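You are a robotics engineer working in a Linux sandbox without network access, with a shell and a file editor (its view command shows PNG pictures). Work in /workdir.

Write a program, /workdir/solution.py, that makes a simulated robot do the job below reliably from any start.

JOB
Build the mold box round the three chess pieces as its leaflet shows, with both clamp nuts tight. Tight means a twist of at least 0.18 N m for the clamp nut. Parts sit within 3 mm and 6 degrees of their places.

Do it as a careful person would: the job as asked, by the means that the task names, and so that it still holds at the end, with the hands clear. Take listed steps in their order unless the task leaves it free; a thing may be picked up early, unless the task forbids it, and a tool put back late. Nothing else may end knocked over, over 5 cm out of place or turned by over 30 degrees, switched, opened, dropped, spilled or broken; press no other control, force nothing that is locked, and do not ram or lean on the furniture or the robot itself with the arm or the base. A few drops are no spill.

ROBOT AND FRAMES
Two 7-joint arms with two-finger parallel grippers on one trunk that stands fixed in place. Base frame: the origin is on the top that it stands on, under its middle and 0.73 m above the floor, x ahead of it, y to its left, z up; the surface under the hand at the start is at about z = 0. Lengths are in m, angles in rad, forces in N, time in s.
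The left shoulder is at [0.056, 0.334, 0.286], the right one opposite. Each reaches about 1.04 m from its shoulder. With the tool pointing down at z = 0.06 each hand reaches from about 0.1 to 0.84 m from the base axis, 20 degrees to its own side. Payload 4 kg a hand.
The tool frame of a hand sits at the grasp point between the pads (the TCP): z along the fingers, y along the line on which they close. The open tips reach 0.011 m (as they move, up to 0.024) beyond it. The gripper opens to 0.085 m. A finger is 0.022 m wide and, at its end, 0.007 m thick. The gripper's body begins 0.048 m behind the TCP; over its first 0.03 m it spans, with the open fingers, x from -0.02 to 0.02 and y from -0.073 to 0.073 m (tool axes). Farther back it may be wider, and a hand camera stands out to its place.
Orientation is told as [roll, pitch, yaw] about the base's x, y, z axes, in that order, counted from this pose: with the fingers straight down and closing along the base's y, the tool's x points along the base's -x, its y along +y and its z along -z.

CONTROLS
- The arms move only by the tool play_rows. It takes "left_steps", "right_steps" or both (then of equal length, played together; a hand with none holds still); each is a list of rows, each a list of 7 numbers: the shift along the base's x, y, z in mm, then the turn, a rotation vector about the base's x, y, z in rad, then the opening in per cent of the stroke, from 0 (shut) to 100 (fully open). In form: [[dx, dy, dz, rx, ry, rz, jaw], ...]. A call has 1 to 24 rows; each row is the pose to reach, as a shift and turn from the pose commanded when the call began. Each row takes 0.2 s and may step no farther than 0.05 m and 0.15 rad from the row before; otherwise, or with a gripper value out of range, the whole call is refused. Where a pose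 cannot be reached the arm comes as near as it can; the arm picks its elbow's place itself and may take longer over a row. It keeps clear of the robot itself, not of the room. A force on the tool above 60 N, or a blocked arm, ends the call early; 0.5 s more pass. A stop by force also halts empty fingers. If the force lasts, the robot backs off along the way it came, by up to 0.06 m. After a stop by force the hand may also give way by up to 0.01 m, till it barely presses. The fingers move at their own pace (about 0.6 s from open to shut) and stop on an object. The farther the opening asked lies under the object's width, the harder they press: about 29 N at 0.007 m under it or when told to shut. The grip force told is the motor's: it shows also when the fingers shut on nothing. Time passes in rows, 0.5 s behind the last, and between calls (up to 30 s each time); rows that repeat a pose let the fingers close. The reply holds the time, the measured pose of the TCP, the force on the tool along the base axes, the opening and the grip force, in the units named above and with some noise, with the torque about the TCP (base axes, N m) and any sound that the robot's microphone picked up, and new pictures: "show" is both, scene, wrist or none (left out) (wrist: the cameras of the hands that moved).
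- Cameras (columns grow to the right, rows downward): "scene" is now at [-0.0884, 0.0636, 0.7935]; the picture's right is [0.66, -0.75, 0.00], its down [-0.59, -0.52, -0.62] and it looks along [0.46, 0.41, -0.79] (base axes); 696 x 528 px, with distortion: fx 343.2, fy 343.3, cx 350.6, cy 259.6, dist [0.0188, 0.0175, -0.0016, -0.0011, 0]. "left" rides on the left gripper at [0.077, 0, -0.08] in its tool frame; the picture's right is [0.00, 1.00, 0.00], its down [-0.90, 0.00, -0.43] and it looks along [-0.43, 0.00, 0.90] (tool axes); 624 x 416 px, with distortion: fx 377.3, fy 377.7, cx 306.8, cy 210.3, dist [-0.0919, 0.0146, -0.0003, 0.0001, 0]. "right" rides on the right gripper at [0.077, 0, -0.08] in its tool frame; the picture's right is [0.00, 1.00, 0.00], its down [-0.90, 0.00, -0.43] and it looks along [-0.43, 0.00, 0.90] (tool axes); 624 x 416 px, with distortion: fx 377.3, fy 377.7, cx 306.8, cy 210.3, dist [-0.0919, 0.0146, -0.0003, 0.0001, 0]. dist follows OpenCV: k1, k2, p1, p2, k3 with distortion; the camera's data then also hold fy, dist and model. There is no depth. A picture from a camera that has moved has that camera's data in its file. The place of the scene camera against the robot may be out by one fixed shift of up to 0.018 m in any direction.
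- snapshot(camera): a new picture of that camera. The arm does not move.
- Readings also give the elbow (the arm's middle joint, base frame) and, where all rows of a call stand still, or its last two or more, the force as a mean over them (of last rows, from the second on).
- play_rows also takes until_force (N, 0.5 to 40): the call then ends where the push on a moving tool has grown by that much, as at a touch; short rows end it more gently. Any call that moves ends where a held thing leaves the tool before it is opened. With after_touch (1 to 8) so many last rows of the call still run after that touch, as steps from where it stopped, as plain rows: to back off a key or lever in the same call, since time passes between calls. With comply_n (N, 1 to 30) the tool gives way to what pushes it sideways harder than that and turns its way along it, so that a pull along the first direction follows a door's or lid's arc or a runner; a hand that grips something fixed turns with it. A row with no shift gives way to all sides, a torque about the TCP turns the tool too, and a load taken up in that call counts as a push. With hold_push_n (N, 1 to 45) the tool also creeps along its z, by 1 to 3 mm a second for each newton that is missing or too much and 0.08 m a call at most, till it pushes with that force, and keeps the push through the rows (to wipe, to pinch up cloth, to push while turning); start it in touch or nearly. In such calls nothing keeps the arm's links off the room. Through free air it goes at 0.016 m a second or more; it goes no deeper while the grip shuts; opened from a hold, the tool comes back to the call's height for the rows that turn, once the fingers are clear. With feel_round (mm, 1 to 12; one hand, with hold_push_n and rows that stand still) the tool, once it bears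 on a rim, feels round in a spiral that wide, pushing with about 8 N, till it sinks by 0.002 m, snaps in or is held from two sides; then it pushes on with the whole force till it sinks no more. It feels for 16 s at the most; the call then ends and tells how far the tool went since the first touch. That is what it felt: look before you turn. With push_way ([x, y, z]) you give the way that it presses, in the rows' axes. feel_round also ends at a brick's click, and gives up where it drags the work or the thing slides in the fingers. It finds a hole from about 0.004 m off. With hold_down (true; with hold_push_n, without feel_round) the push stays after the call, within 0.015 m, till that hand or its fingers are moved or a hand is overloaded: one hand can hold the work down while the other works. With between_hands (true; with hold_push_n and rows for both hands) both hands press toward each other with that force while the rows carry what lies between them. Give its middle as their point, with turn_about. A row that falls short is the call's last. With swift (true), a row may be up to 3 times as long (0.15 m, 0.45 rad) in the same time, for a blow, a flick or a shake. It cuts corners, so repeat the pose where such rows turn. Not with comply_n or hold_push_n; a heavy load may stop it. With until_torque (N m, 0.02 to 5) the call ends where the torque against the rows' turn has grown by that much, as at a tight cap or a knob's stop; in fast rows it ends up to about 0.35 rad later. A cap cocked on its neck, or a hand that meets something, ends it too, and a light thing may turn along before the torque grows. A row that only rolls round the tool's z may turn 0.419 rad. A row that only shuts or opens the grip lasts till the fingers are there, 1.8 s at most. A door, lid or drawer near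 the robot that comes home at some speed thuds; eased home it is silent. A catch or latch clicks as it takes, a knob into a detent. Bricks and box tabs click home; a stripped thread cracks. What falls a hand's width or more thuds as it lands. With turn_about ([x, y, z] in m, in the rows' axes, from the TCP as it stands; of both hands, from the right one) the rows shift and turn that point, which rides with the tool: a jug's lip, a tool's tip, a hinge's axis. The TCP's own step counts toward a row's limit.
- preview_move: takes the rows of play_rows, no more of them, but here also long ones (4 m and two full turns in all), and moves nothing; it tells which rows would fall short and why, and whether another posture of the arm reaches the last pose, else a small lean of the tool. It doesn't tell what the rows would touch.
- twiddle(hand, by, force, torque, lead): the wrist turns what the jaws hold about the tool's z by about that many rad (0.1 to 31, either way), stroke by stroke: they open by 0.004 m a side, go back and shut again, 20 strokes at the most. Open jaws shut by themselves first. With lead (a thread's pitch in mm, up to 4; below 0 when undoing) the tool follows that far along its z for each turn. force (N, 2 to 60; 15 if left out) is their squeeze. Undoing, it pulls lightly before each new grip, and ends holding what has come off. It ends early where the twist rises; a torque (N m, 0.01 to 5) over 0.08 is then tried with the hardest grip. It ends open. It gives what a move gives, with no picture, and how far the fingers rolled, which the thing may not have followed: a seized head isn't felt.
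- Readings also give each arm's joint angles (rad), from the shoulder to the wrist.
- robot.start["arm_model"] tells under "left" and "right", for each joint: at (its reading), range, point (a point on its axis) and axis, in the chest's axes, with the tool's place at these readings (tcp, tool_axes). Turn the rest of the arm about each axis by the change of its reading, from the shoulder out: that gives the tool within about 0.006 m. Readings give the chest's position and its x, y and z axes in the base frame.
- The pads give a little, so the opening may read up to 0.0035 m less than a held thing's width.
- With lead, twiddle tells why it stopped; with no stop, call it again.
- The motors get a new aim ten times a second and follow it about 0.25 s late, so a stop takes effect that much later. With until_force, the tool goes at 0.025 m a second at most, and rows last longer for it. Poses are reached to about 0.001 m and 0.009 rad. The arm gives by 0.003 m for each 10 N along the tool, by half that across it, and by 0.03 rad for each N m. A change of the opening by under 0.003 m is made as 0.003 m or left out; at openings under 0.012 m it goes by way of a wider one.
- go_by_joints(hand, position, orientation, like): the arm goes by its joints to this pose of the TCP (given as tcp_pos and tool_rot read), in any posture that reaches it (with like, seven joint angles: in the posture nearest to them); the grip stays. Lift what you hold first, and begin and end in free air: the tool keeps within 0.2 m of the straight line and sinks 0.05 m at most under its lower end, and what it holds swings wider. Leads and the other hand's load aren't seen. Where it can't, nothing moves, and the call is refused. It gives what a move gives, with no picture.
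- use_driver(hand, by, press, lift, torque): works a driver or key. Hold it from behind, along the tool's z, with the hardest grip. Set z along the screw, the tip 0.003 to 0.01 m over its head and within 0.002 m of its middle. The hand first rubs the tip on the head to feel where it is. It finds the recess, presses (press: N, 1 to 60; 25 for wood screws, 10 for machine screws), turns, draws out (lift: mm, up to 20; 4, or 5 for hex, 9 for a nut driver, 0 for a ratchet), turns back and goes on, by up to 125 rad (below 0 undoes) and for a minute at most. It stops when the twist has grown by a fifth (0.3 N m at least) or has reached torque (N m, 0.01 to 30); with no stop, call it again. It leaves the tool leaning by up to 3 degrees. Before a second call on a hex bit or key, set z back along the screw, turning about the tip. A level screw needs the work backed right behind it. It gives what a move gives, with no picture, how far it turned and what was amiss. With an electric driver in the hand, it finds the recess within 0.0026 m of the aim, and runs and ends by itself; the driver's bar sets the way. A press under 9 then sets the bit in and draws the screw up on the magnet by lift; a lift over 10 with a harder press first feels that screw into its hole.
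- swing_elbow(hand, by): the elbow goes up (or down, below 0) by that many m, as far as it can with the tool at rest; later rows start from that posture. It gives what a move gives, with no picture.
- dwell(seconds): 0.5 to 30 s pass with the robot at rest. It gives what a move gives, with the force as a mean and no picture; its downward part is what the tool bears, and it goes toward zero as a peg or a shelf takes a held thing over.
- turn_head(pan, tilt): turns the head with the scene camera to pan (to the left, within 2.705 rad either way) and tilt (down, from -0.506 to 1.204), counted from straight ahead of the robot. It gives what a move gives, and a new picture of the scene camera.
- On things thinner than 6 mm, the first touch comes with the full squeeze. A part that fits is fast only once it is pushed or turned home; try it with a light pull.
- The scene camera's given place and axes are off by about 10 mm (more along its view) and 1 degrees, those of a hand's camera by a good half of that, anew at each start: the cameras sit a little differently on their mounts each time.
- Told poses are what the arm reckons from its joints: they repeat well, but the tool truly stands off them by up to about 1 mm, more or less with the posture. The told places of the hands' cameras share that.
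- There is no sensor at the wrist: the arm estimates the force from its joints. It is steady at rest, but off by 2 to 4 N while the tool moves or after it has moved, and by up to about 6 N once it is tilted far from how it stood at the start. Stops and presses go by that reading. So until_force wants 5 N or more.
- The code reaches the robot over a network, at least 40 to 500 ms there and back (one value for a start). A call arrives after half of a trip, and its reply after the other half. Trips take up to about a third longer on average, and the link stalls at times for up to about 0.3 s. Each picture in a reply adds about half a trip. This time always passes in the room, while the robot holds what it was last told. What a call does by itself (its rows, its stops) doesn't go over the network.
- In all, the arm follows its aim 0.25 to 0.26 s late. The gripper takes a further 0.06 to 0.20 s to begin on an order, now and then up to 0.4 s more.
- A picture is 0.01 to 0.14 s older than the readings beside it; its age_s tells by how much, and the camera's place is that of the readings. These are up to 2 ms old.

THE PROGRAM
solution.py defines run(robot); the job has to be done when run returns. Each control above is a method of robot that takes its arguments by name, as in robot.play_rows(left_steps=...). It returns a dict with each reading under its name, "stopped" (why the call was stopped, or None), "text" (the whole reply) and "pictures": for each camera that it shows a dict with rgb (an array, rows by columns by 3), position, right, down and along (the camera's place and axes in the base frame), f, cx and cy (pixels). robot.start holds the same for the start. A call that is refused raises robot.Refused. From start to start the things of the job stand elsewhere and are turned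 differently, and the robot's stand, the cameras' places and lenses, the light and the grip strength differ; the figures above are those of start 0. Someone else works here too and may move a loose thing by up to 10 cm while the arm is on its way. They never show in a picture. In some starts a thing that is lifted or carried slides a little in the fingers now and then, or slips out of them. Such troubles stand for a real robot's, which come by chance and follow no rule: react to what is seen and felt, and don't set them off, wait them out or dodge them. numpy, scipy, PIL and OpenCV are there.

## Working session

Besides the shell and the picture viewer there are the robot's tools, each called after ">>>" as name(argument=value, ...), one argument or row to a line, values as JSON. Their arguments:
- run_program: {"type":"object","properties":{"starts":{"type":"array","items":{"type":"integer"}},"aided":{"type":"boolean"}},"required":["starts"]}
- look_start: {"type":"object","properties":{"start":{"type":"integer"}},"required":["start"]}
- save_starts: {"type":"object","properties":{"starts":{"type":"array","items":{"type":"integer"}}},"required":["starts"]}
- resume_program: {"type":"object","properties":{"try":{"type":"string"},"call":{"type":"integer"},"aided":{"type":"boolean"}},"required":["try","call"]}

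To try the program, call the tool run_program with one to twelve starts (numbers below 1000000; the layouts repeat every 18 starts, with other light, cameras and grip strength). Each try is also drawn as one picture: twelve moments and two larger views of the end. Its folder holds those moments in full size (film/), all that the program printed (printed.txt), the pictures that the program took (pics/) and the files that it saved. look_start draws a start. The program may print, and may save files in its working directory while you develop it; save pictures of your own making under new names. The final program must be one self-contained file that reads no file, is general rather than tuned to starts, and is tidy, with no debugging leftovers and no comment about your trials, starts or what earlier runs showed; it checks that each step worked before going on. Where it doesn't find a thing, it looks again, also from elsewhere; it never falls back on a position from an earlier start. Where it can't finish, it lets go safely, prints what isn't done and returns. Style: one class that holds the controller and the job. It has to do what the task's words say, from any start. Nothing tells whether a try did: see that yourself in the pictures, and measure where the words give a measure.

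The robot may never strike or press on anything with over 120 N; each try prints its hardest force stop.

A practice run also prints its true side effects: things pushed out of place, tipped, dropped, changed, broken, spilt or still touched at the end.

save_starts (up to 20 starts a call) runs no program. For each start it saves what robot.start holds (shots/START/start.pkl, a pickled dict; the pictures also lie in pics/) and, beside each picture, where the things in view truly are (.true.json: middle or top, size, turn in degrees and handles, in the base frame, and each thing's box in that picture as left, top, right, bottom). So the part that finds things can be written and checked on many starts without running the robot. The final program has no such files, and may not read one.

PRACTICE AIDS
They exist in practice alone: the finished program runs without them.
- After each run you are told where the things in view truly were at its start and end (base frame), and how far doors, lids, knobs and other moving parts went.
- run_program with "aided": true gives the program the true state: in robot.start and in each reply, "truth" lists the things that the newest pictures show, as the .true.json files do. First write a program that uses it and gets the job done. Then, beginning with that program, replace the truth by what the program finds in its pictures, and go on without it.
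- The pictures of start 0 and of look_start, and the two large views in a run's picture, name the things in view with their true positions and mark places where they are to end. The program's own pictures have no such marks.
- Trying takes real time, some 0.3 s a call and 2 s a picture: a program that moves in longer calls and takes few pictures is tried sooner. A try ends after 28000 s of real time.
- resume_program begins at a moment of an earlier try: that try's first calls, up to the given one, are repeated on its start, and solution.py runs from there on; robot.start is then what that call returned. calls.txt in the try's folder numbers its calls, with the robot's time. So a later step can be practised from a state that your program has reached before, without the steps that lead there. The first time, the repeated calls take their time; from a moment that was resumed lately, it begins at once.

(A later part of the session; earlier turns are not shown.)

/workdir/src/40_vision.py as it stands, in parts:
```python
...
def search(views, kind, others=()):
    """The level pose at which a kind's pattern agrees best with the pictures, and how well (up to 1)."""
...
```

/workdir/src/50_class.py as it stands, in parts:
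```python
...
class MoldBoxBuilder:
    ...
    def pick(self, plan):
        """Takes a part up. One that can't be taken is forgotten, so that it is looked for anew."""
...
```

```bash
cd /workdir; for r in runs/017*; do echo "== $r"; grep -E "TROUBLE|Traceback|Not done|built and|SOUND|Error" $r/printed.txt | cut -c1-200 | head -20; done
```

```text
== runs/017_start16
[ 91 t249 c31 w234] TROUBLE RuntimeError('the rook slipped out of the fingers')
[296 t658 c81 w719] TROUBLE RuntimeError('the long wall slipped out of the fingers')
[430 t1285 c125 w1947] TROUBLE RuntimeError('the nut could not be turned: the grip shut on nothing')
[605 t1696 c234 w2349] TROUBLE RuntimeError('there is no way to take the rook')
[621 t1764 c238 w2396] TROUBLE RuntimeError('the mold base was not found')
[1270 t2873 c325 w3317] TROUBLE RuntimeError('no rook was found')
[1303 t2903 c329 w3345] TROUBLE RuntimeError('the mold base was not found')
[1336 t2933 c332 w3374] TROUBLE RuntimeError('the mold base was not found')
[1369 t2963 c336 w3403] TROUBLE RuntimeError('the mold base was not found')
[1402 t2993 c340 w3432] TROUBLE RuntimeError('the mold base was not found')
Not done: a rook is not in place; a bishop is not in place; a pawn is not in place; a post is not in place; a post is not in place; a post is not in place; a frame is not in place; a nut is not in pla
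== runs/017_start17
[293 t828 c82 w1124] TROUBLE RuntimeError('there is no way to take the nut')
[308 t874 c85 w1163] TROUBLE RuntimeError('there is no way to take the nut')
[320 t907 c87 w1191] TROUBLE RuntimeError('there is no way to take the nut')
[331 t935 c90 w1216] TROUBLE RuntimeError('there is no way to take the nut')
Not done: a nut is not in place; the clamp nuts are not tight
== runs/017_start19
[917 t2979 c164 w2378] TROUBLE RuntimeError('no rook was found')
[1732 t5578 c301 w4283]    SOUND None .0, 1.0, 0.0], [0.0, 0.0, 1.0]] | head pan, tilt: [-0.749, 1.0] | heard: thud | hardest press of base, trunk or arm so far: 69 N | stops so far: 28, the hardest a
[1801 t5760 c315 w4413] TROUBLE RuntimeError('no rook was found')
[2686 t8532 c489 w6592] TROUBLE RuntimeError('no rook was found')
[3564 t11192 c644 w8591] TROUBLE RuntimeError('no rook was found')
Not done: a rook is not in place; a bishop is not in place; a pawn is not in place; a post is not in place; a post is not in place; a post is not in place; a post is not in place; a short wall is not 
== runs/017_start20
[505 t1319 c102 w1263] TROUBLE RuntimeError('the long wall slipped out of the fingers')
[519 t1345 c105 w1291] TROUBLE RuntimeError('there is no way to take the long wall')
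[530 t1367 c109 w1313] TROUBLE RuntimeError('there is no way to take the long wall')
[542 t1388 c112 w1336] TROUBLE RuntimeError('there is no way to take the long wall')
[553 t1411 c115 w1359] TROUBLE RuntimeError('there is no way to take the long wall')
Not done: a long wall is not in place; a frame is not in place; a nut is not in place; a nut is not in place; the clamp nuts are not tight
== runs/017_start21
[215 t565 c73 w591] TROUBLE RuntimeError('the short wall is not where it was')
[322 t800 c105 w918] TROUBLE RuntimeError('the mold base was not found')
[330 t822 c108 w941] TROUBLE RuntimeError('the mold base was not found')
[338 t844 c111 w963] TROUBLE RuntimeError('the mold base was not found')
[346 t866 c114 w985] TROUBLE RuntimeError('the mold base was not found')
Not done: a nut is not in place; a nut is not in place; the clamp nuts are not tight
== runs/017_start23
[244 t600 c53 w644] TROUBLE RuntimeError('the long wall slipped out of the fingers')
[323 t934 c78 w1225] TROUBLE RuntimeError('there is no way to take the nut')
[337 t975 c81 w1260] TROUBLE RuntimeError('there is no way to take the nut')
[350 t1008 c85 w1292] TROUBLE RuntimeError('there is no way to take the nut')
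[364 t1047 c89 w1330] TROUBLE RuntimeError('there is no way to take the nut')
Not done: a nut is not in place; the clamp nuts are not tight
== runs/017_start24
[352 t1043 c100 w1559] TROUBLE RuntimeError('there is no way to the nut')
[354 t1046 c101 w1561] TROUBLE RuntimeError('there is no way to the nut')
[356 t1048 c101 w1563] TROUBLE RuntimeError('there is no way to the nut')
[358 t1050 c102 w1565] TROUBLE RuntimeError('there is no way to the nut')
Not done: the clamp nuts are not tight
== runs/017_start27
[128 t313 c35 w306] TROUBLE RuntimeError('the pawn is not where it was')
[359 t888 c102 w1178] TROUBLE RuntimeError('there is no way to take the nut')
[374 t930 c104 w1214] TROUBLE RuntimeError('there is no way to take the nut')
[387 t958 c107 w1238] TROUBLE RuntimeError('there is no way to take the nut')
[398 t980 c109 w1260] TROUBLE RuntimeError('there is no way to take the nut')
Not done: a nut is not in place; the clamp nuts are not tight
== runs/017_start31
[219 t533 c81 w586] TROUBLE RuntimeError('there is no way to take the post')
[448 t942 c114 w966] TROUBLE RuntimeError('no post was found')
[466 t960 c118 w988] TROUBLE RuntimeError('the mold base was not found')
[484 t978 c122 w1009] TROUBLE RuntimeError('the mold base was not found')
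[502 t996 c126 w1029] TROUBLE RuntimeError('the mold base was not found')
[520 t1013 c129 w1050] TROUBLE RuntimeError('the mold base was not found')
Not done: a post is not in place; a short wall is not in place; a short wall is not in place; a long wall is not in place; a long wall is not in place; a frame is not in place; a nut is not in place; 
== runs/017_start33
[234 t510 c52 w558] TROUBLE RuntimeError('the long wall slipped out of the fingers')
[321 t824 c88 w1107] TROUBLE RuntimeError('there is no way to take the nut')
[336 t865 c90 w1144] TROUBLE RuntimeError('there is no way to take the nut')
[349 t893 c93 w1169] TROUBLE RuntimeError('there is no way to take the nut')
[360 t917 c95 w1192] TROUBLE RuntimeError('there is no way to take the nut')
Not done: a nut is not in place; the clamp nuts are not tight
```

```bash
cd /workdir && python3 - <<'E'
import pickle,glob,numpy as np
for r in ('017_start17','017_start21','017_start31','017_start24'):
    f=sorted(glob.glob(f'runs/{r}/state_*.pkl'),key=lambda s:int(s.split('_')[-1][:-4]))
    print(r,[f"{np.linalg.det(pickle.load(open(p,'rb'))['base'].pose)-1:.0e}" for p in f][-8:])
E
sed -n 1,75p runs/017_start19/printed.txt | cut -c1-190
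```

```text
017_start17 ['-2e-05', '-1e-04', '-3e-04', '-3e-04', '-6e-04', '-6e-04', '-1e-03', '-1e-03']
017_start21 ['-8e-11', '-6e-10', '-1e-09', '-1e-09', '-1e-08', '-8e-08', '-6e-07', '-5e-06']
017_start31 ['-1e-15', '-5e-14', '-4e-13', '-3e-12', '-3e-11', '-2e-10', '-2e-10', '-4e-10']
017_start24 ['-4e-06', '-4e-06', '-3e-05', '-3e-05', '-2e-04', '-5e-04', '-9e-04', '-2e-03']
wall 23:34:51
[  2 t8 c0 w7] unwind left [-1.5  -0.1   0.1   1.59  0.01  1.65  0.  ]
[  4 t19 c0 w15] unwind right [-1.57 -0.1   0.02  1.59  0.    1.65 -0.01]
[  9 t38 c6 w42] travel left [0.348 0.517 0.171] [0.   0.31 1.72] J [-1.02  0.41 -0.3   1.91 -0.17  1.02  2.26]
[ 10 t38 c6 w44] find_base left [373.9 421.6   7.4] [  0.4  -1.2 -89.9] 1.0 316 0.16
[ 13 t49 c6 w52] travel left [0.399 0.429 0.181] [-0.    0.3  -1.03] J [ 0.42  0.4   0.63  1.94  0.07  0.98 -1.97]
[ 14 t49 c6 w53] find_base left [363.  435.4   6. ] [ -0.8   0.9 -89.9] 0.99 477 0.2
[ 15 t54 c6 w56] travel left [0.334 0.366 0.191] [ 0.    0.3  -2.21] J [ 0.6  -0.02  0.42  2.37  0.44  0.71 -1.44]
[ 16 t54 c7 w58] find_base left [372.8 438.7   6.9] [  0.7   0.7 -89.8] 1.0 406 0.15
[ 18 t62 c7 w63] travel left [0.421 0.457 0.201] [ 0.    0.31 -0.24] J [-0.03  0.48  0.3   1.65  0.02  1.29 -2.59]
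[ 19 t62 c7 w64] find_base left [360.6 428.6   6.6] [ -1.1   0.4 -89.9] 1.0 501 0.18
[ 21 t74 c7 w73] unwind left [-1.58 -0.1   0.03  1.59  0.    1.65  0.01]
[ 24 t88 c7 w82] travel right [0.349 0.331 0.171] [ 0.    0.31 -1.81] J [-1.94 -0.9  -2.88  0.95 -0.32  1.03  0.39]
[ 25 t88 c8 w84] find_base right [366.5 433.  -12.1] [  0.   -0.1 -90.7] 1.0 331 0.13
[ 27 t101 c8 w92] unwind right [ 0.87  0.21 -0.04  1.26  0.01  1.67  0.01]
[ 28 t107 c8 w96] travel right [0.394 0.303 0.207] [ 0.   -0.6   1.72] J [ 1.02  0.78  0.23  1.2  -0.79  0.89 -1.88]
[ 29 t107 c8 w98] find_base right [374.2 440.8  -8.6] [ -0.4  -0.2 -90.5] 0.98 357 0.24
[ 31 t120 c8 w106] unwind right [ 1.17  0.21 -0.06  1.26  0.01  1.68  0.  ]
[ 32 t124 c8 w108] travel right [0.345 0.371 0.191] [ 0.    0.3  -2.21] J [ 1.24  1.    0.06  0.66  0.03  1.19 -0.28]
[ 33 t124 c9 w110] find_base right [367.2 434.6 -13.8] [  0.1  -0.3 -90.7] 1.0 453 0.15
[ 35 t131 c9 w115] unwind right [ 1.34  0.2  -0.07  1.27  0.01  1.66  0.  ]
[ 36 t133 c9 w116] unwind right [ 1.34  0.2  -0.07  1.27  0.01  1.67  0.  ]
[ 37 t135 c10 w118] unwind right [ 1.34  0.2  -0.07  1.27  0.01  1.67  0.  ]
the right hand found no way
[ 38 t138 c10 w121] travel right [0.46  0.312 0.173] [ 0.    0.91 -1.03] J [ 0.58  1.17 -0.38  0.73 -0.58  1.17  1.62]
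[ 39 t138 c10 w122] find_base right [361.2 435.7 -11.1] [  0.1  -0.5 -90.6] 1.0 462 0.15
[ 39 t138 c10 w122] mounts {'left': '[3.1 2.9 7. ] [-1.  -0.   0.1]', 'right': '[  5.5   3.4 -13. ] [ 0.   0.  -0.7]'}
[ 39 t138 c10 w122]    leaflet [ 478.9 -232.2    0.2] [ -0.6   0.3 -89.4] False err [ -11.3 -686.8   -1.3] yaw 1 tilt 0
[ 39 t138 c10 w122]    leaflet [489.1 454.3   0.3] [ -0.8  -0.4 -91.3] False err [-0.5 -1.9 -1.5] yaw -1 tilt 0
[ 39 t138 c10 w122]    base [370.3 430.1   0. ] [  0.   0. -90.] False err [ 0.3  0.1 -0.5] yaw 0 tilt 0
[ 40 t142 c11 w125] travel right [0.253 0.327 0.217] [ 0.    0.6  -1.42] J [ 1.11  0.65 -0.06  1.42 -0.5   0.61  0.92]
[ 43 t156 c11 w135] unwind right [-1.52 -0.1   0.07  1.59  0.    1.65 -0.01]
[ 45 t163 c11 w141] travel left [0.228 0.494 0.231] [0.   0.31 1.72] J [-0.94  0.09  0.11  2.08 -0.22  1.22  2.57]
[ 47 t168 c11 w146] travel left [0.332 0.675 0.231] [0.   0.3  2.51] J [-1.    0.41  0.16  1.65 -0.39  1.19  1.95]
[ 50 t176 c11 w153] travel left [0.379 0.597 0.231] [ 0.    0.31 -1.42] J [ 0.01  0.29  0.64  1.88  0.14  0.9  -1.21]
[ 52 t183 c15 w167] travel left [0.21  0.401 0.321] [ 0.    0.3  -0.64] J [ 0.4  -0.22  0.37  2.04  0.25  1.56 -2.58]
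[ 54 t188 c16 w173] travel left [0.483 0.312 0.306] [ 0.    0.6  -2.21] J [ 0.57  0.18  0.13  1.85  0.65  1.09 -1.69]
[ 56 t192 c16 w176] travel left [0.341 0.15  0.321] [ 0.    0.3  -2.21] J [ 0.78  0.09 -0.07  1.77  0.31  1.36 -1.86]
[ 59 t198 c17 w182] travel left [0.358 0.622 0.321] [ 0.    0.31 -1.81] J [ 0.08  0.1   0.8   1.78  0.12  1.04 -0.67]
[ 62 t205 c17 w188] travel left [0.128 0.164 0.321] [ 0.    0.31 -2.6 ] J [ 1.03 -0.24 -0.44  2.04  0.18  1.45 -2.04]
[ 65 t212 c17 w194] travel left [0.21  0.641 0.321] [ 0.    0.3  -0.64] J [-0.15  0.1   0.78  1.78  0.24  1.3  -1.64]
[ 67 t218 c17 w198] travel left [0.528 0.164 0.321] [ 0.    0.31 -2.6 ] J [ 0.57  0.33  0.1   1.46  0.25  1.2  -1.09]
[ 69 t222 c18 w201] travel left [0.483 0.552 0.306] [ 0.    0.6  -2.21] J [ 0.14  0.11  0.44  1.94  0.51  0.66 -0.99]
[ 70 t222 c20 w205]    leaflet [ 483.8 -230.3    1.4] [ -2.6   0.2 -89.6] False err [  -1.8 -685.2   -3.6] yaw 0 tilt 0
[ 70 t222 c20 w205]    leaflet [492.  454.4   3. ] [ -2.5  -0.1 -89.6] False err [ 6.1  0.4 -1.8] yaw 0 tilt 0
[ 70 t222 c20 w205]    base [370.3 430.1   0. ] [  0.   0. -90.] False err [ 0.3  0.1 -0.5] yaw 0 tilt 0
[ 70 t222 c20 w205]    frame [232.  445.5  13. ] [-0.1  0.8 90.3] False err [-0.  -0.5  1. ] yaw -180 tilt 0
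[ 70 t222 c20 w205]    rest [232.  445.5   0. ] [ 0.   0.  90.3] False 
[ 70 t222 c20 w205]    rack [375.  664.6   0. ] [0.  0.  0.1] False 
[ 70 t222 c20 w205]    short wall [375.1 604.5   4.4] [-0.  0. -0.] False err [ 0.1 -0.4  0.4] yaw -0 tilt 0
[ 70 t222 c20 w205]    long wall [375.1 644.5   4.4] [-0.  0. -0.] False err [ 0.1 -0.4  0.4] yaw -0 tilt 0
[ 70 t222 c20 w205]    short wall [375.1 684.5   4.3] [-0.  0. -0.] False err [ 0.1 -0.4  0.3] yaw -0 tilt 0
[ 70 t222 c20 w205]    long wall [375.1 724.5   4.3] [-0.  0. -0.] False err [ 0.1 -0.4  0.3] yaw -0 tilt 0
[ 70 t222 c20 w205]    post [453.3 500.    0.1] [   0.    0. -100.] False err [-0.7 -1.1 -0.4] yaw -1 tilt 0
[ 70 t222 c20 w205]    nut [146.  539.6  -0.1] [-0. -0.  0.] False err [-0.  -1.4 -0.1] yaw 25 tilt 0
[ 70 t222 c20 w205]    bishop [268.2 287.5  -0.1] [-0. -0.  0.] False err [ 0.2  0.5 -0.6] yaw -178 tilt 0
[ 70 t222 c20 w205]    post [219.9 238.5  -0. ] [ -0.   -0.  -93.4] False err [-0.1  0.5 -0.5] yaw 1 tilt 0
[ 70 t222 c20 w205]    nut [143.4 356.9  -0.3] [ 0. -0.  0.] False err [-0.6 -1.1 -0.3] yaw -180 tilt 0
[ 70 t222 c20 w205]    bishop [275.1 192.5   0. ] [0. 0. 0.] False err [  7.1 -94.5  -0.5] yaw -178 tilt 0
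[ 70 t222 c20 w205]    post [100.8 224.9   0. ] [-0.   0.  88.6] False err [-0.2 -0.1 -0.5] yaw -0 tilt 0
[ 70 t222 c20 w205]    post [410.9 181.1   0. ] [-0.   0.  76.9] False err [-0.2 -0.9 -0.5] yaw 1 tilt 0
[ 70 t222 c20 w205]    pawn [582.5 167.3  -0. ] [-0.  0.  0.] False err [ 0.5 -0.7  0.2] yaw -27 tilt 0
[ 70 t222 c20 w205]    rook [644.7 816.2   0. ] [-0. -0.  0.] False err [369.7 625.2  -1.5] yaw 145 tilt 0
[ 70 t222 c21 w206] plan rook [0.645 0.816] 1.58 left lean 20/20 w27 -> base [0.37  0.469 0.011] tilt 0
[ 71 t230 c21 w210] travel left [0.642 0.813 0.165] [ 0.    0.35 -2.36] J [-0.63  0.96  0.13  0.84 -0.08  1.   -0.07]
[ 72 t230 c22 w211]   forget rook [0.645 0.816 0.   ]
[ 72 t230 c22 w212] measure rook False [644.7 816.2   0. ] [-0. -0.  0.] err [369.7 625.2  -1.5] yaw 145 tilt 0
[ 72 t230 c22 w212] approached NONE
[ 72 t230 c22 w212] filled [('resin rook', array([239.1, -95.3,  25. ]), 0, [0.0, 0.049])]
[ 73 t233 c22 w214] travel left [0.602 0.791 0.281] [ 0.    0.31 -2.6 ] J [-0.72  0.81  0.03  0.76 -0.09  1.27  0.21]
[ 76 t240 c22 w219] unwind left [-0.84  0.21 -0.01  1.26 -0.    1.67  0.01]
[ 78 t247 c22 w223] travel left [0.637 0.875 0.162] [-0.   -0.6   0.54] J [-0.62  0.94  0.46  1.07 -0.81  0.72 -2.39]
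[ 81 t262 c22 w234] unwind left [-0.6   0.2   0.07  1.27 -0.01  1.67  0.03]
[ 82 t266 c22 w237] travel left [0.669 0.855 0.136] [ 0.    0.6  -2.21] J [-0.57  0.98  0.2   1.03 -0.    0.56 -0.3 ]
[ 85 t274 c23 w244] unwind left [-0.95  0.21  0.02  1.26 -0.    1.67  0.02]
```

View /workdir/runs/017_start19/film.png

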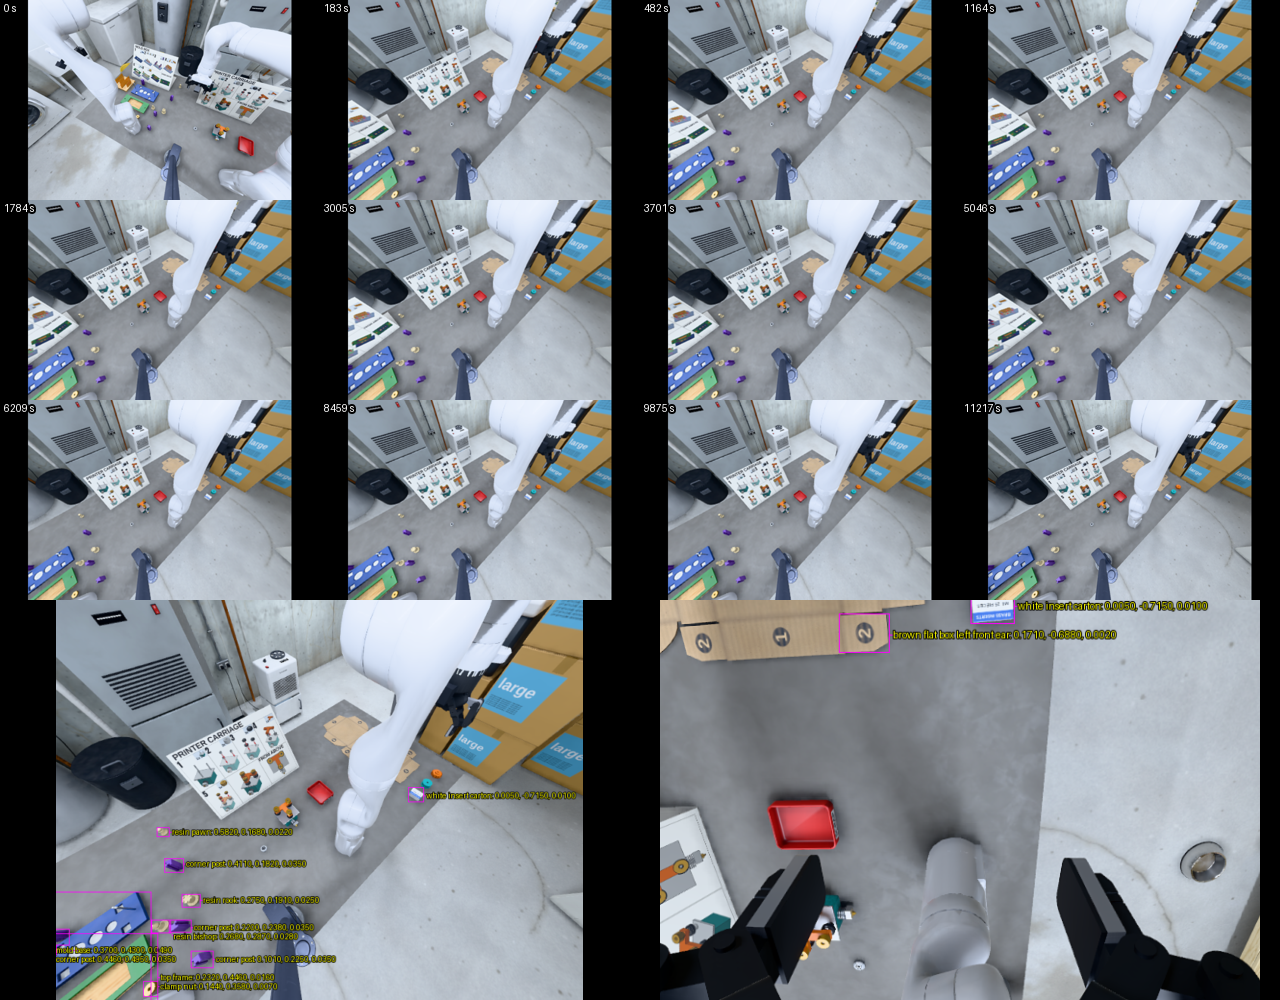

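```bash
cd /workdir && grep -n "stopped" runs/017_start19/printed.txt | cut -c1-260 | head -40; grep -n -B12 -A3 "SOUND" runs/017_start19/printed.txt | cut -c1-200
```

```text
144:[209 t749 c43 w606]    stopped play_rows stopped in row 18 (left hand): the arm was blocked (forearm on something outside); the commanded pose is now the measured one [0.93, 0.663, 0.2114] [1.7, -0.2, 1.0] 0.0451
146:[212 t767 c44 w620]    stopped play_rows stopped in row 17 (left hand): the arm was blocked (forearm on something outside); the commanded pose is now the measured one [0.9333, 0.6556, 0.1797] [1.3, 0.5, -0.7] 0.0451
148:[215 t781 c44 w632]    stopped play_rows stopped in row 17 (left hand): the arm was blocked (forearm on something outside); the commanded pose is now the measured one [0.9333, 0.6563, 0.1802] [1.0, -1.7, -0.1] 0.0451
152:[221 t803 c44 w652]    stopped play_rows stopped in row 18 (left hand): the arm was blocked (forearm on something outside); the commanded pose is now the measured one [0.9309, 0.6624, 0.1993] [2.4, 0.9, -5.7] 0.0451
154:[224 t821 c44 w664]    stopped play_rows stopped in row 17 (left hand): the arm was blocked (forearm on something outside); the commanded pose is now the measured one [0.9346, 0.6551, 0.1828] [2.3, -0.2, -2.7] 0.0451
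156:[227 t835 c44 w675]    stopped play_rows stopped in row 17 (left hand): the arm was blocked (forearm on something outside); the commanded pose is now the measured one [0.9328, 0.6571, 0.1827] [1.9, 1.8, -0.6] 0.0451
318:[513 t1686 c97 w1408]    stopped play_rows stopped in row 17 (left hand): the arm was blocked (forearm on something outside); the commanded pose is now the measured one [0.945, 0.5807, 0.1779] [3.1, 1.2, -0.8] 0.0451
320:[516 t1700 c97 w1419]    stopped play_rows stopped in row 17 (left hand): the arm was blocked (forearm on something outside); the commanded pose is now the measured one [0.9452, 0.5798, 0.1795] [0.6, 0.3, -2.1] 0.0451
323:[519 t1714 c97 w1430]    stopped play_rows stopped in row 17 (left hand): the arm was blocked (forearm on something outside); the commanded pose is now the measured one [0.9455, 0.5803, 0.1813] [1.0, 1.0, -0.7] 0.0451
325:[522 t1729 c97 w1441]    stopped play_rows stopped in row 17 (left hand): the arm was blocked (forearm on something outside); the commanded pose is now the measured one [0.9456, 0.5813, 0.1835] [2.2, 0.1, -3.6] 0.0451
327:[525 t1743 c97 w1450]    stopped play_rows stopped in row 17 (left hand): the force on the tool passed its limit at 60 N (the readings are from after the stop); the commanded pose is now the measured one [0.9253, 0.5813, 0.1543] [0.5, 0.7, -1.3] 0.0451
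330:[528 t1756 c97 w1459]    stopped play_rows stopped in row 17 (left hand): the arm was blocked (forearm on something outside); the commanded pose is now the measured one [0.9257, 0.5822, 0.158] [3.0, -0.6, -0.6] 0.0451
332:[531 t1769 c97 w1470]    stopped play_rows stopped in row 17 (left hand): the arm was blocked (forearm on something outside); the commanded pose is now the measured one [0.9453, 0.5807, 0.1812] [2.1, -0.1, -2.2] 0.0451
334:[534 t1784 c97 w1481]    stopped play_rows stopped in row 17 (left hand): the arm was blocked (forearm on something outside); the commanded pose is now the measured one [0.9265, 0.5811, 0.1555] [0.2, 0.3, -1.4] 0.0451
612:[1034 t3382 c180 w2666]    stopped play_rows stopped in row 18 (left hand): the arm was blocked (forearm on something outside); the commanded pose is now the measured one [0.924, 0.6635, 0.2257] [3.5, 0.9, -2.5] 0.0451
614:[1037 t3400 c180 w2676]    stopped play_rows stopped in row 17 (left hand): the arm was blocked (forearm on something outside); the commanded pose is now the measured one [0.9339, 0.6555, 0.1791] [0.5, 0.8, -1.5] 0.0451
616:[1040 t3414 c180 w2686]    stopped play_rows stopped in row 17 (left hand): the arm was blocked (forearm on something outside); the commanded pose is now the measured one [0.9329, 0.6557, 0.1781] [2.5, 0.2, -2.6] 0.0451
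620:[1046 t3437 c181 w2703]    stopped play_rows stopped in row 18 (left hand): the arm was blocked (forearm on something outside); the commanded pose is now the measured one [0.9237, 0.6634, 0.2208] [1.1, 1.3, -1.6] 0.0451
622:[1049 t3455 c181 w2712]    stopped play_rows stopped in row 17 (left hand): the arm was blocked (forearm on something outside); the commanded pose is now the measured one [0.9342, 0.6546, 0.1819] [3.0, 0.6, -0.5] 0.0451
624:[1052 t3469 c181 w2721]    stopped play_rows stopped in row 17 (left hand): the arm was blocked (forearm on something outside); the commanded pose is now the measured one [0.9325, 0.657, 0.1812] [1.2, -0.4, -1.5] 0.0451
806:[1377 t4415 c237 w3425]    stopped play_rows stopped in row 3 (left hand): the arm was blocked (forearm on something outside); the commanded pose is now the measured one [0.9216, 0.5837, 0.157] [1.0, 0.5, -2.7] 0.0451
808:[1378 t4416 c237 w3427]    stopped play_rows stopped in row 4 (left hand): the arm was blocked (forearm on something outside); the commanded pose is now the measured one [0.9452, 0.5786, 0.1773] [1.3, -0.8, -2.7] 0.0451
811:[1381 t4428 c237 w3437]    stopped play_rows stopped in row 17 (left hand): the arm was blocked (forearm on something outside); the commanded pose is now the measured one [0.945, 0.5807, 0.1824] [2.9, -1.0, -2.2] 0.0451
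813:[1384 t4443 c237 w3446]    stopped play_rows stopped in row 17 (left hand): the arm was blocked (forearm on something outside); the commanded pose is now the measured one [0.9451, 0.5812, 0.1821] [1.2, 0.1, -3.3] 0.0451
815:[1387 t4457 c237 w3455]    stopped play_rows stopped in row 17 (left hand): the arm was blocked (forearm on something outside); the commanded pose is now the measured one [0.9463, 0.5805, 0.1832] [2.2, 1.5, -3.0] 0.0451
818:[1390 t4471 c237 w3464]    stopped play_rows stopped in row 17 (left hand): the arm was blocked (forearm on something outside); the commanded pose is now the measured one [0.9454, 0.5815, 0.1826] [1.9, -1.2, -1.5] 0.0451
820:[1393 t4486 c238 w3473]    stopped play_rows stopped in row 17 (left hand): the force on the tool passed its limit at 60 N (the readings are from after the stop); the commanded pose is now the measured one [0.9255, 0.5807, 0.1548] [2.8, -1.4, -0.8] 0.0451
822:[1396 t4499 c238 w3482]    stopped play_rows stopped in row 17 (left hand): the arm was blocked (forearm on something outside); the commanded pose is now the measured one [0.9456, 0.5806, 0.1821] [2.4, 1.0, -2.1] 0.0451
997-[1709 t5511 c296 w4231] unwind left [-0.89  0.21  0.07  1.26 -0.02  1.67  0.04]
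998-[1711 t5518 c296 w4236] travel left [0.485 1.086 0.146] [ 0.    1.2  -1.81] J [-0.82  1.09  0.21  1.28 -0.74 -0.45  0.36]
999-[1712 t5518 c298 w4238] examined ['rook'] [0.542 1.316 0.02 ]
1000-[1714 t5527 c298 w4243] travel left [0.471 1.182 0.134] [ 0.    0.91 -1.81] J [-1.01  1.3   0.18  0.52  0.22  0.48 -0.5 ]
1001-[1717 t5536 c298 w4249] travel left [0.3   1.194 0.146] [ 0.   1.2 -2.6] J [-1.64  1.43 -0.29  0.47 -1.04  0.9   1.68]
1002-[1720 t5546 c298 w4255] unwind left [-0.74  0.21 -0.    1.26 -0.    1.67  0.02]
1003-[1722 t5554 c298 w4260] travel left [0.539 1.081 0.146] [ 0.    1.2  -1.42] J [-0.65  1.36  0.3   0.62  1.1   0.83 -1.76]
1004-[1723 t5554 c299 w4262] examined ['rook'] [0.504 1.316 0.02 ]
1005-[1724 t5559 c299 w4264] travel left [0.402 1.182 0.134] [ 0.    0.91 -1.81] J [-1.28  1.22 -0.44  0.79  1.2   0.45 -0.94]
1006-[1727 t5567 c300 w4269] travel left [0.353 1.205 0.134] [-0.    0.9  -2.21] J [-1.43  1.25 -0.28  0.65 -0.33  0.45  0.76]
1007-[1730 t5578 c300 w4276] travel left [0.471 1.081 0.146] [ 0.    1.2  -1.42] J [-0.59  1.24  0.54  1.    1.11  0.57 -1.99]
1008-[1731 t5578 c301 w4279] examined ['rook'] [0.435 1.316 0.02 ]
1009:[1732 t5578 c301 w4283]    SOUND None .0, 1.0, 0.0], [0.0, 0.0, 1.0]] | head pan, tilt: [-0.749, 1.0] | heard: thud | hardest press of base, trunk or arm so far: 69 N | stops so far: 28, the hard
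1010-[1732 t5586 c301 w4283] travel left [0.47  0.294 0.201] [-0.    0.3  -1.03] J [ 0.25  0.49 -0.    1.61  0.23  1.26 -2.45]
1011-[1735 t5598 c302 w4291] unwind left [-0.08  0.2  -0.01  1.27  0.    1.67  0.01]
1012-[1736 t5602 c302 w4293] travel left [0.797 0.348 0.201] [0.   0.31 2.9 ] J [-0.09  0.93 -0.08  0.78 -0.03  1.14  0.3 ]
```

```bash
cd /workdir && for s in 16 20 23 33; do echo "=== $s"; grep -B9 -A14 "long wall slipped out of the fingers')" runs/017_start$s/printed.txt | cut -c1-220; done
```

```text
=== 16
[287 t641 c78 w701] filled [('short wall', array([67.5, -1. , 47. ]), 0, [0.016, 0.078]), ('short wall', array([-67.6,  -1.5,  47. ]), 0, [0.016, 0.078])]
[287 t641 c80 w703] plan long wall [0.376 0.693] 0.92 left lean 0/0 w5 -> base [0.398 0.463 0.016] tilt 0
[289 t647 c80 w707] travel left [0.376 0.693 0.181] [ 0.   -0.    3.14] J [-0.97  0.54 -0.18  1.57  0.1   1.05  0.78]
[290 t647 c80 w708]   track rack True [376.6 716.2   0. ] [ 0.   0.  -0.2] 
[290 t647 c81 w709] measure long wall True [376.5 694.6   3.5] [-0.1  0.  -0.4] err [ 1.5 -0.3 -0.5] yaw -0 tilt 0
[290 t647 c81 w709] approached long wall [0.377 0.695] 0.89 left lean 0/0 w5 -> base [0.398 0.463 0.016] tilt 0
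[293 t653 c81 w714]   shows long wall True [0. 0. 0.] err [ 1.5 -0.3 -0.5] yaw -0 tilt 0
[295 t656 c81 w717]   forget long wall [0.377 0.695 0.003]
[296 t656 c81 w719]    stopped play_rows stopped in row 6 (left hand): the held thing left the tool; the commanded pose is now the measured one [0.3772, 0.6949, 0.1282] [-0.7, -0.5, 0.5] 0.0
[296 t658 c81 w719] TROUBLE RuntimeError('the long wall slipped out of the fingers')
the long wall slipped out of the fingers
[300 t665 c81 w726] travel left [0.354 0.51  0.201] [0.   0.31 1.72] J [-1.28  0.42 -0.68  1.86 -0.02  1.09  2.05]
[301 t665 c81 w727]   track base True [362.2 461.4   0. ] [  0.    0.  -88.2] err [ 1.2 -0.6 -0.5] yaw -0 tilt 0
[301 t665 c81 w727] inspected
[302 t669 c81 w730] travel left [0.329 0.707 0.281] [0.   0.31 2.9 ] J [-1.36  0.37 -0.29  1.56 -0.22  1.18  1.41]
[304 t672 c81 w733] travel left [0.404 0.653 0.181] [ 0.   -0.29  2.11] J [-0.74  0.52 -0.26  1.67  0.5   1.03  1.26]
[307 t680 c82 w741] travel left [0.339 0.725 0.181] [ 0.   -0.3  -0.64] J [-0.88  0.58  0.42  1.57 -0.55  1.19 -1.01]
[309 t684 c82 w745] travel left [0.408 0.735 0.181] [ 0.   -0.29 -2.21] J [-0.82  0.87  0.14  0.97 -0.11  1.61 -0.  ]
[310 t684 c83 w747] SETTLE long wall [376.2 695.4   2.8] [ 0.2 -0.  -0.1]  err [0.2 1.2 0. ] yaw -0 tilt 0
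[310 t684 c83 w747] examined ['long wall'] [0.379 0.695 0.02 ]
[310 t684 c83 w747] sought long wall
[310 t684 c83 w747] plan long wall [0.376 0.696] 0.92 left lean 0/0 w5 -> base [0.398 0.463 0.016] tilt 0
[311 t688 c83 w750] travel left [0.376 0.696 0.181] [0.   0.   3.14] J [-0.94  0.53 -0.12  1.57  0.07  1.04  0.81]
[312 t688 c83 w751]   track rack True [376.1 716.2   0. ] [ 0.   0.  -0.1] 
=== 20
[496 t1301 c101 w1243] plan long wall [0.376 0.347] 1.03 left lean 0/0 w5 -> base [0.351 0.053 0.016] tilt 0
[497 t1306 c101 w1246] travel left [0.375 0.347 0.181] [-0.    0.    3.12] J [-0.11  0.2  -0.05  2.1   0.01  0.85  0.06]
[498 t1306 c101 w1248]   track rack True [376.  365.6   0. ] [ 0.   0.  -0.2] 
[498 t1306 c101 w1248] measure long wall True [375.7 347.1   3.7] [ 0.  -0.  -1.1] err [ 0.7  2.1 -0.3] yaw -1 tilt 0
[498 t1306 c101 w1248] approached long wall [0.376 0.347] 1.02 left lean 0/0 w5 -> base [0.351 0.053 0.016] tilt 0
[501 t1312 c102 w1253]   shows long wall True [0. 0. 0.] err [ 0.7  2.1 -0.3] yaw -1 tilt 0
[503 t1315 c102 w1257]   forget long wall [0.376 0.347 0.004]
[504 t1318 c102 w1261] picked long wall width 0.0048 grip [ 0.5 -0.8 69.3] [-179.8    0.1    0.7]
[505 t1318 c102 w1263]    stopped play_rows stopped in row 5 (left hand): the held thing left the tool; the commanded pose is now the measured one [0.3684, 0.2694, 0.1818] [-0.5, 4.0, 3.0] 0.0
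[505 t1319 c102 w1263] TROUBLE RuntimeError('the long wall slipped out of the fingers')
the long wall slipped out of the fingers
[508 t1327 c102 w1269] travel left [0.416 0.096 0.201] [-0.    0.3   0.94] J [ 0.26  0.44 -0.16  1.7  -0.26  1.08  1.93]
[509 t1327 c102 w1270]   track base True [387.2  55.7   0. ] [  0.    0.  -84.7] err [ 1.2 -0.3 -0.5] yaw 0 tilt 0
[509 t1327 c102 w1271]   sits post [-0.068  0.036] None
[509 t1327 c102 w1271] inspected
[510 t1330 c102 w1273] travel left [0.38  0.317 0.281] [0.   0.3  1.33] J [-0.2   0.15  0.04  1.84 -0.29  1.31  2.14]
[512 t1333 c102 w1276] travel left [0.398 0.208 0.181] [-0.   -0.29  1.72] J [0.7  0.4  0.22 1.85 0.17 1.08 0.84]
[515 t1339 c102 w1281] travel left [0.433 0.282 0.181] [ 0.   -0.29 -2.6 ] J [ 0.35  0.51  0.51  1.72 -0.37  1.27 -0.24]
[518 t1345 c102 w1287] travel left [0.383 0.306 0.181] [ 0.   -0.3  -1.42] J [ 0.02  0.22  0.27  2.13 -0.46  0.88 -1.17]
[519 t1345 c103 w1289] SETTLE long wall [385.9 214.1  20.7] [-107.9    0.    -8.2] astray err [1.1 0.3 0.1] yaw -0 tilt 107
[519 t1345 c103 w1289] examined ['long wall'] [0.391 0.257 0.02 ]
[519 t1345 c103 w1289] sought long wall
[519 t1345 c105 w1291] plan NONE
[519 t1345 c105 w1291]   forget long wall [0.386 0.214 0.021]
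=== 23
[236 t581 c53 w625] filled [('long wall', array([-265.1,  -67.1,   35. ]), 0, [0.004, 0.066]), ('long wall', array([ 0.2, 36.9, 47. ]), 0, [0.016, 0.078])]
[236 t581 c53 w626] plan long wall [0.375 0.324] 1.08 left lean 0/0 w5 -> base [0.338 0.061 0.016] tilt 0
[237 t587 c53 w629] travel left [0.375 0.324 0.181] [ 0.   -0.    3.14] J [ 0.02  0.19  0.02  2.11 -0.01  0.84  0.  ]
[238 t587 c53 w630]   track rack True [374.9 263.8   0. ] [ 0.   0.  -0.1] 
[238 t587 c53 w631] measure long wall True [375.7 323.7   3.7] [-0.1  0.  -0.4] err [ 0.7 -1.3 -0.3] yaw -0 tilt 0
[238 t587 c53 w631] approached long wall [0.376 0.324] 1.05 left lean 0/0 w5 -> base [0.338 0.061 0.016] tilt 0
[241 t594 c53 w637]   shows long wall True [0. 0. 0.] err [ 0.7 -1.3 -0.3] yaw -0 tilt 0
[243 t598 c53 w641]   forget long wall [0.376 0.324 0.004]
[244 t598 c53 w644]    stopped play_rows stopped in row 5 (left hand): the held thing left the tool; the commanded pose is now the measured one [0.3756, 0.3234, 0.125] [-1.3, 1.2, -0.7] 0.0
[244 t600 c53 w644] TROUBLE RuntimeError('the long wall slipped out of the fingers')
the long wall slipped out of the fingers
[248 t610 c53 w652] travel left [0.402 0.091 0.201] [-0.    0.3   0.94] J [ 0.    0.48 -0.55  1.74 -0.08  1.03  1.73]
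[249 t610 c53 w653]   track base True [371.9  51.    0. ] [   0.     0.  -104.8] err [-1.1 -1.  -0.5] yaw 0 tilt 0
[249 t610 c54 w653] inspected
[250 t614 c54 w656] travel left [0.388 0.371 0.281] [0.   0.3  1.33] J [-0.65  0.22 -0.36  1.76 -0.19  1.33  2.17]
[252 t618 c54 w660] travel left [0.415 0.289 0.181] [ 0.   -0.3   2.51] J [ 0.14  0.46 -0.1   1.75  0.17  1.22  0.31]
[254 t623 c54 w665] travel left [0.404 0.358 0.181] [ 0.   -0.29 -2.21] J [-0.09  0.4   0.23  1.85 -0.29  1.15 -0.48]
[257 t631 c54 w672] travel left [0.363 0.27  0.181] [-0.   -0.29  1.33] J [ 0.18  0.25 -0.36  2.11  0.46  0.94  0.98]
[258 t631 c55 w674] SETTLE long wall [374.2 324.9   3.8] [ 7.  0. -0.] astray err [-0.8 -0.9 -0.4] yaw -0 tilt 7
[258 t631 c55 w674] examined ['long wall'] [0.375 0.318 0.02 ]
[258 t631 c55 w674] sought long wall
[258 t631 c55 w674] plan long wall [0.374 0.325] 1.49 left lean 7/0 w5 -> base [0.337 0.06  0.016] tilt 0
[259 t638 c55 w679] travel left [0.374 0.316 0.181] [-0.12 -0.    3.14] J [ 0.14  0.2  -0.02  2.1   0.16  0.86 -0.26]
[260 t638 c55 w680]   shows long wall True [-0.5 -0.  -0.1] err [-1.3 -1.  -0.5] yaw -0 tilt 7
=== 33
[226 t495 c50 w541] filled [('short wall', array([66.9, -0.8, 47. ]), 0, [0.016, 0.078]), ('short wall', array([-68.1,   0.5,  47. ]), 0, [0.016, 0.078])]
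[226 t495 c52 w544] plan long wall [ 0.646 -0.074] 0.99 right lean 0/0 w5 -> base [ 0.43  -0.034  0.016] tilt 0
[227 t499 c52 w547] travel right [ 0.646 -0.074  0.181] [-0.    0.   -1.57] J [ 0.37  0.91 -0.12  0.84  0.09  1.4   1.11]
[228 t499 c52 w548]   track rack True [664.3 -74.3   0. ] [  0.    0.  -90.2] 
[228 t499 c52 w549] measure long wall True [644.1 -74.3   4. ] [ -0.    0.  -90.2] err [-0.9  0.7  0. ] yaw -0 tilt 0
[228 t499 c52 w549] approached long wall [ 0.644 -0.074] 0.95 right lean 0/0 w5 -> base [ 0.43  -0.034  0.016] tilt 0
[231 t505 c52 w553]   shows long wall True [0. 0. 0.] err [-0.9  0.7  0. ] yaw -0 tilt 0
[233 t509 c52 w556]   forget long wall [ 0.644 -0.074  0.004]
[234 t509 c52 w558]    stopped play_rows stopped in row 6 (right hand): the held thing left the tool; the commanded pose is now the measured one [0.6445, -0.0741, 0.1292] [1.3, -0.5, 0.2] 0.0
[234 t510 c52 w558] TROUBLE RuntimeError('the long wall slipped out of the fingers')
the long wall slipped out of the fingers
[237 t515 c52 w562] travel right [ 0.455 -0.113  0.201] [-0.    0.3  -1.03] J [-0.02  0.54 -0.49  1.62 -0.07  1.08  1.74]
[238 t515 c53 w563]   track base True [429.9 -69.1   0. ] [  0.    0.  179.6] err [-0.1  0.9 -0.5] yaw -0 tilt 0
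[238 t515 c53 w563] inspected
[239 t519 c53 w566] travel right [ 0.615 -0.114  0.281] [ 0.    0.3  -2.21] J [ 0.19  0.55 -0.14  1.25 -0.12  1.11  0.68]
[241 t524 c53 w571] travel right [ 0.597 -0.061  0.181] [ 0.   -0.29 -0.24] J [ 0.37  0.69 -0.36  1.38  0.54  0.98  1.99]
[244 t535 c53 w580] unwind right [ 0.14  0.2  -0.06  1.27  0.01  1.67  0.  ]
[245 t539 c53 w584] travel right [ 0.652 -0.122  0.181] [-0.   -0.29  1.72] J [ 0.28  0.86  0.21  1.   -0.46  1.34 -1.44]
[247 t542 c53 w587] travel right [ 0.616 -0.113  0.181] [ 0.   -0.29  0.94] J [ 0.52  0.64  0.41  1.46 -0.56  0.92 -2.11]
[248 t542 c54 w589] SETTLE long wall [644.7 -75.8   4.2] [  0.4  -0.1 -90.2]  err [-0.7  0.2  0. ] yaw -0 tilt 0
[248 t542 c54 w589] examined ['long wall'] [ 0.645 -0.073  0.02 ]
[248 t542 c54 w589] sought long wall
[248 t542 c55 w590] plan long wall [ 0.644 -0.076] 0.94 right lean 0/0 w5 -> base [ 0.43  -0.033  0.016] tilt 0
[249 t546 c55 w592] travel right [ 0.644 -0.076  0.181] [0.   0.   1.57] J [ 0.55  0.91  0.37  0.87 -0.28  1.41 -1.84]
```

```bash
cd /workdir && python3 - <<'E'
import re,glob,numpy as np
for r in sorted(glob.glob('runs/017*')):
    L=open(r+'/printed.txt').read().split('\n'); pick=None; out=[]
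    for l in L:
        m=re.search(r'picked (.*) width ([\d.]+) grip \[(.*?)\] \[(.*?)\]',l)
        if m: pick=(m[1],np.array(m[3].split(),float),float(m[2])); first=True
        m=re.search(r'^\[ *(\d+).*\]   grip \[(.*?)\] \[(.*?)\] ([\d.]+) (\d+) ([\d.inf]+) w ([\d.]+) (err \[(.*?)\].* tilt (\d+))?',l)
        if m and pick and first:
            first=False
            g=np.array(m[2].split(),float); e=np.array(m[9].split(),float) if m[9] else np.zeros(3)
            if np.abs(g-pick[1]).max()>2 or np.abs(e).max()>2.5 or (m[10] and int(m[10])>1): out.append(f"  {m[1]} {pick[0]} dgrip {np.round(g-pick[1],1)} err {e} tilt {m[10]} sup {m[4]} miss {m[6]} w {pick[2]} {m[7]}")
    print(r); print('\n'.join(out))
E
grep -h "left the tool" runs/01[234]*/printed.txt | cut -c1-200; grep "slipped out" runs/01[234]*/printed.txt | cut -c1-150
```

```text
runs/017_start16

runs/017_start17
  226 long wall dgrip [2.4 1.5 0.4] err [-0.9 -1.7 -0.1] tilt 0 sup 0.94 miss 0.31 w 0.0048 0.0048
runs/017_start19

runs/017_start20
  434 post dgrip [3.4 0.9 9.9] err [ 0.3  0.2 -0.2] tilt 1 sup 1.0 miss 0.07 w 0.0198 0.0198
runs/017_start21
  307 frame dgrip [ 2.5  0.3 -1.1] err [0.2 0.  0.8] tilt 1 sup 0.94 miss 0.21 w 0.0159 0.0159
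runs/017_start23
  212 short wall dgrip [-2.5 -0.9 -0.1] err [-1.5 -1.  -0.5] tilt 1 sup 0.83 miss 0.52 w 0.0048 0.0048
runs/017_start24

runs/017_start27

runs/017_start31

runs/017_start33
  275 long wall dgrip [ 2.5 -0.1  0.3] err [ 0.4 -0.2 -1.2] tilt 0 sup 0.8 miss 0.54 w 0.0048 0.0048
[138 t383 c39]    stopped play_rows stopped in row 15 (left hand): the held thing left the tool; the commanded pose is now the measured one [0.3964, 0.3657, 0.1808] [1.5, 0.4, 1.7] 0.0
[217 t490 c56 w606]    stopped play_rows stopped in row 11 (left hand): the held thing left the tool; the commanded pose is now the measured one [0.3265, 0.734, 0.185] [-1.4, 0.3, -0.8] 0.0
[253 t560 c43 w428]    stopped play_rows stopped in row 9 (left hand): the held thing left the tool; the commanded pose is now the measured one [0.3729, 0.3257, 0.1681] [0.7, 1.0, 1.0] 0.0
runs/012_start0/printed.txt:the post slipped out of the fingers
runs/014_start14/printed.txt:the long wall slipped out of the fingers
```

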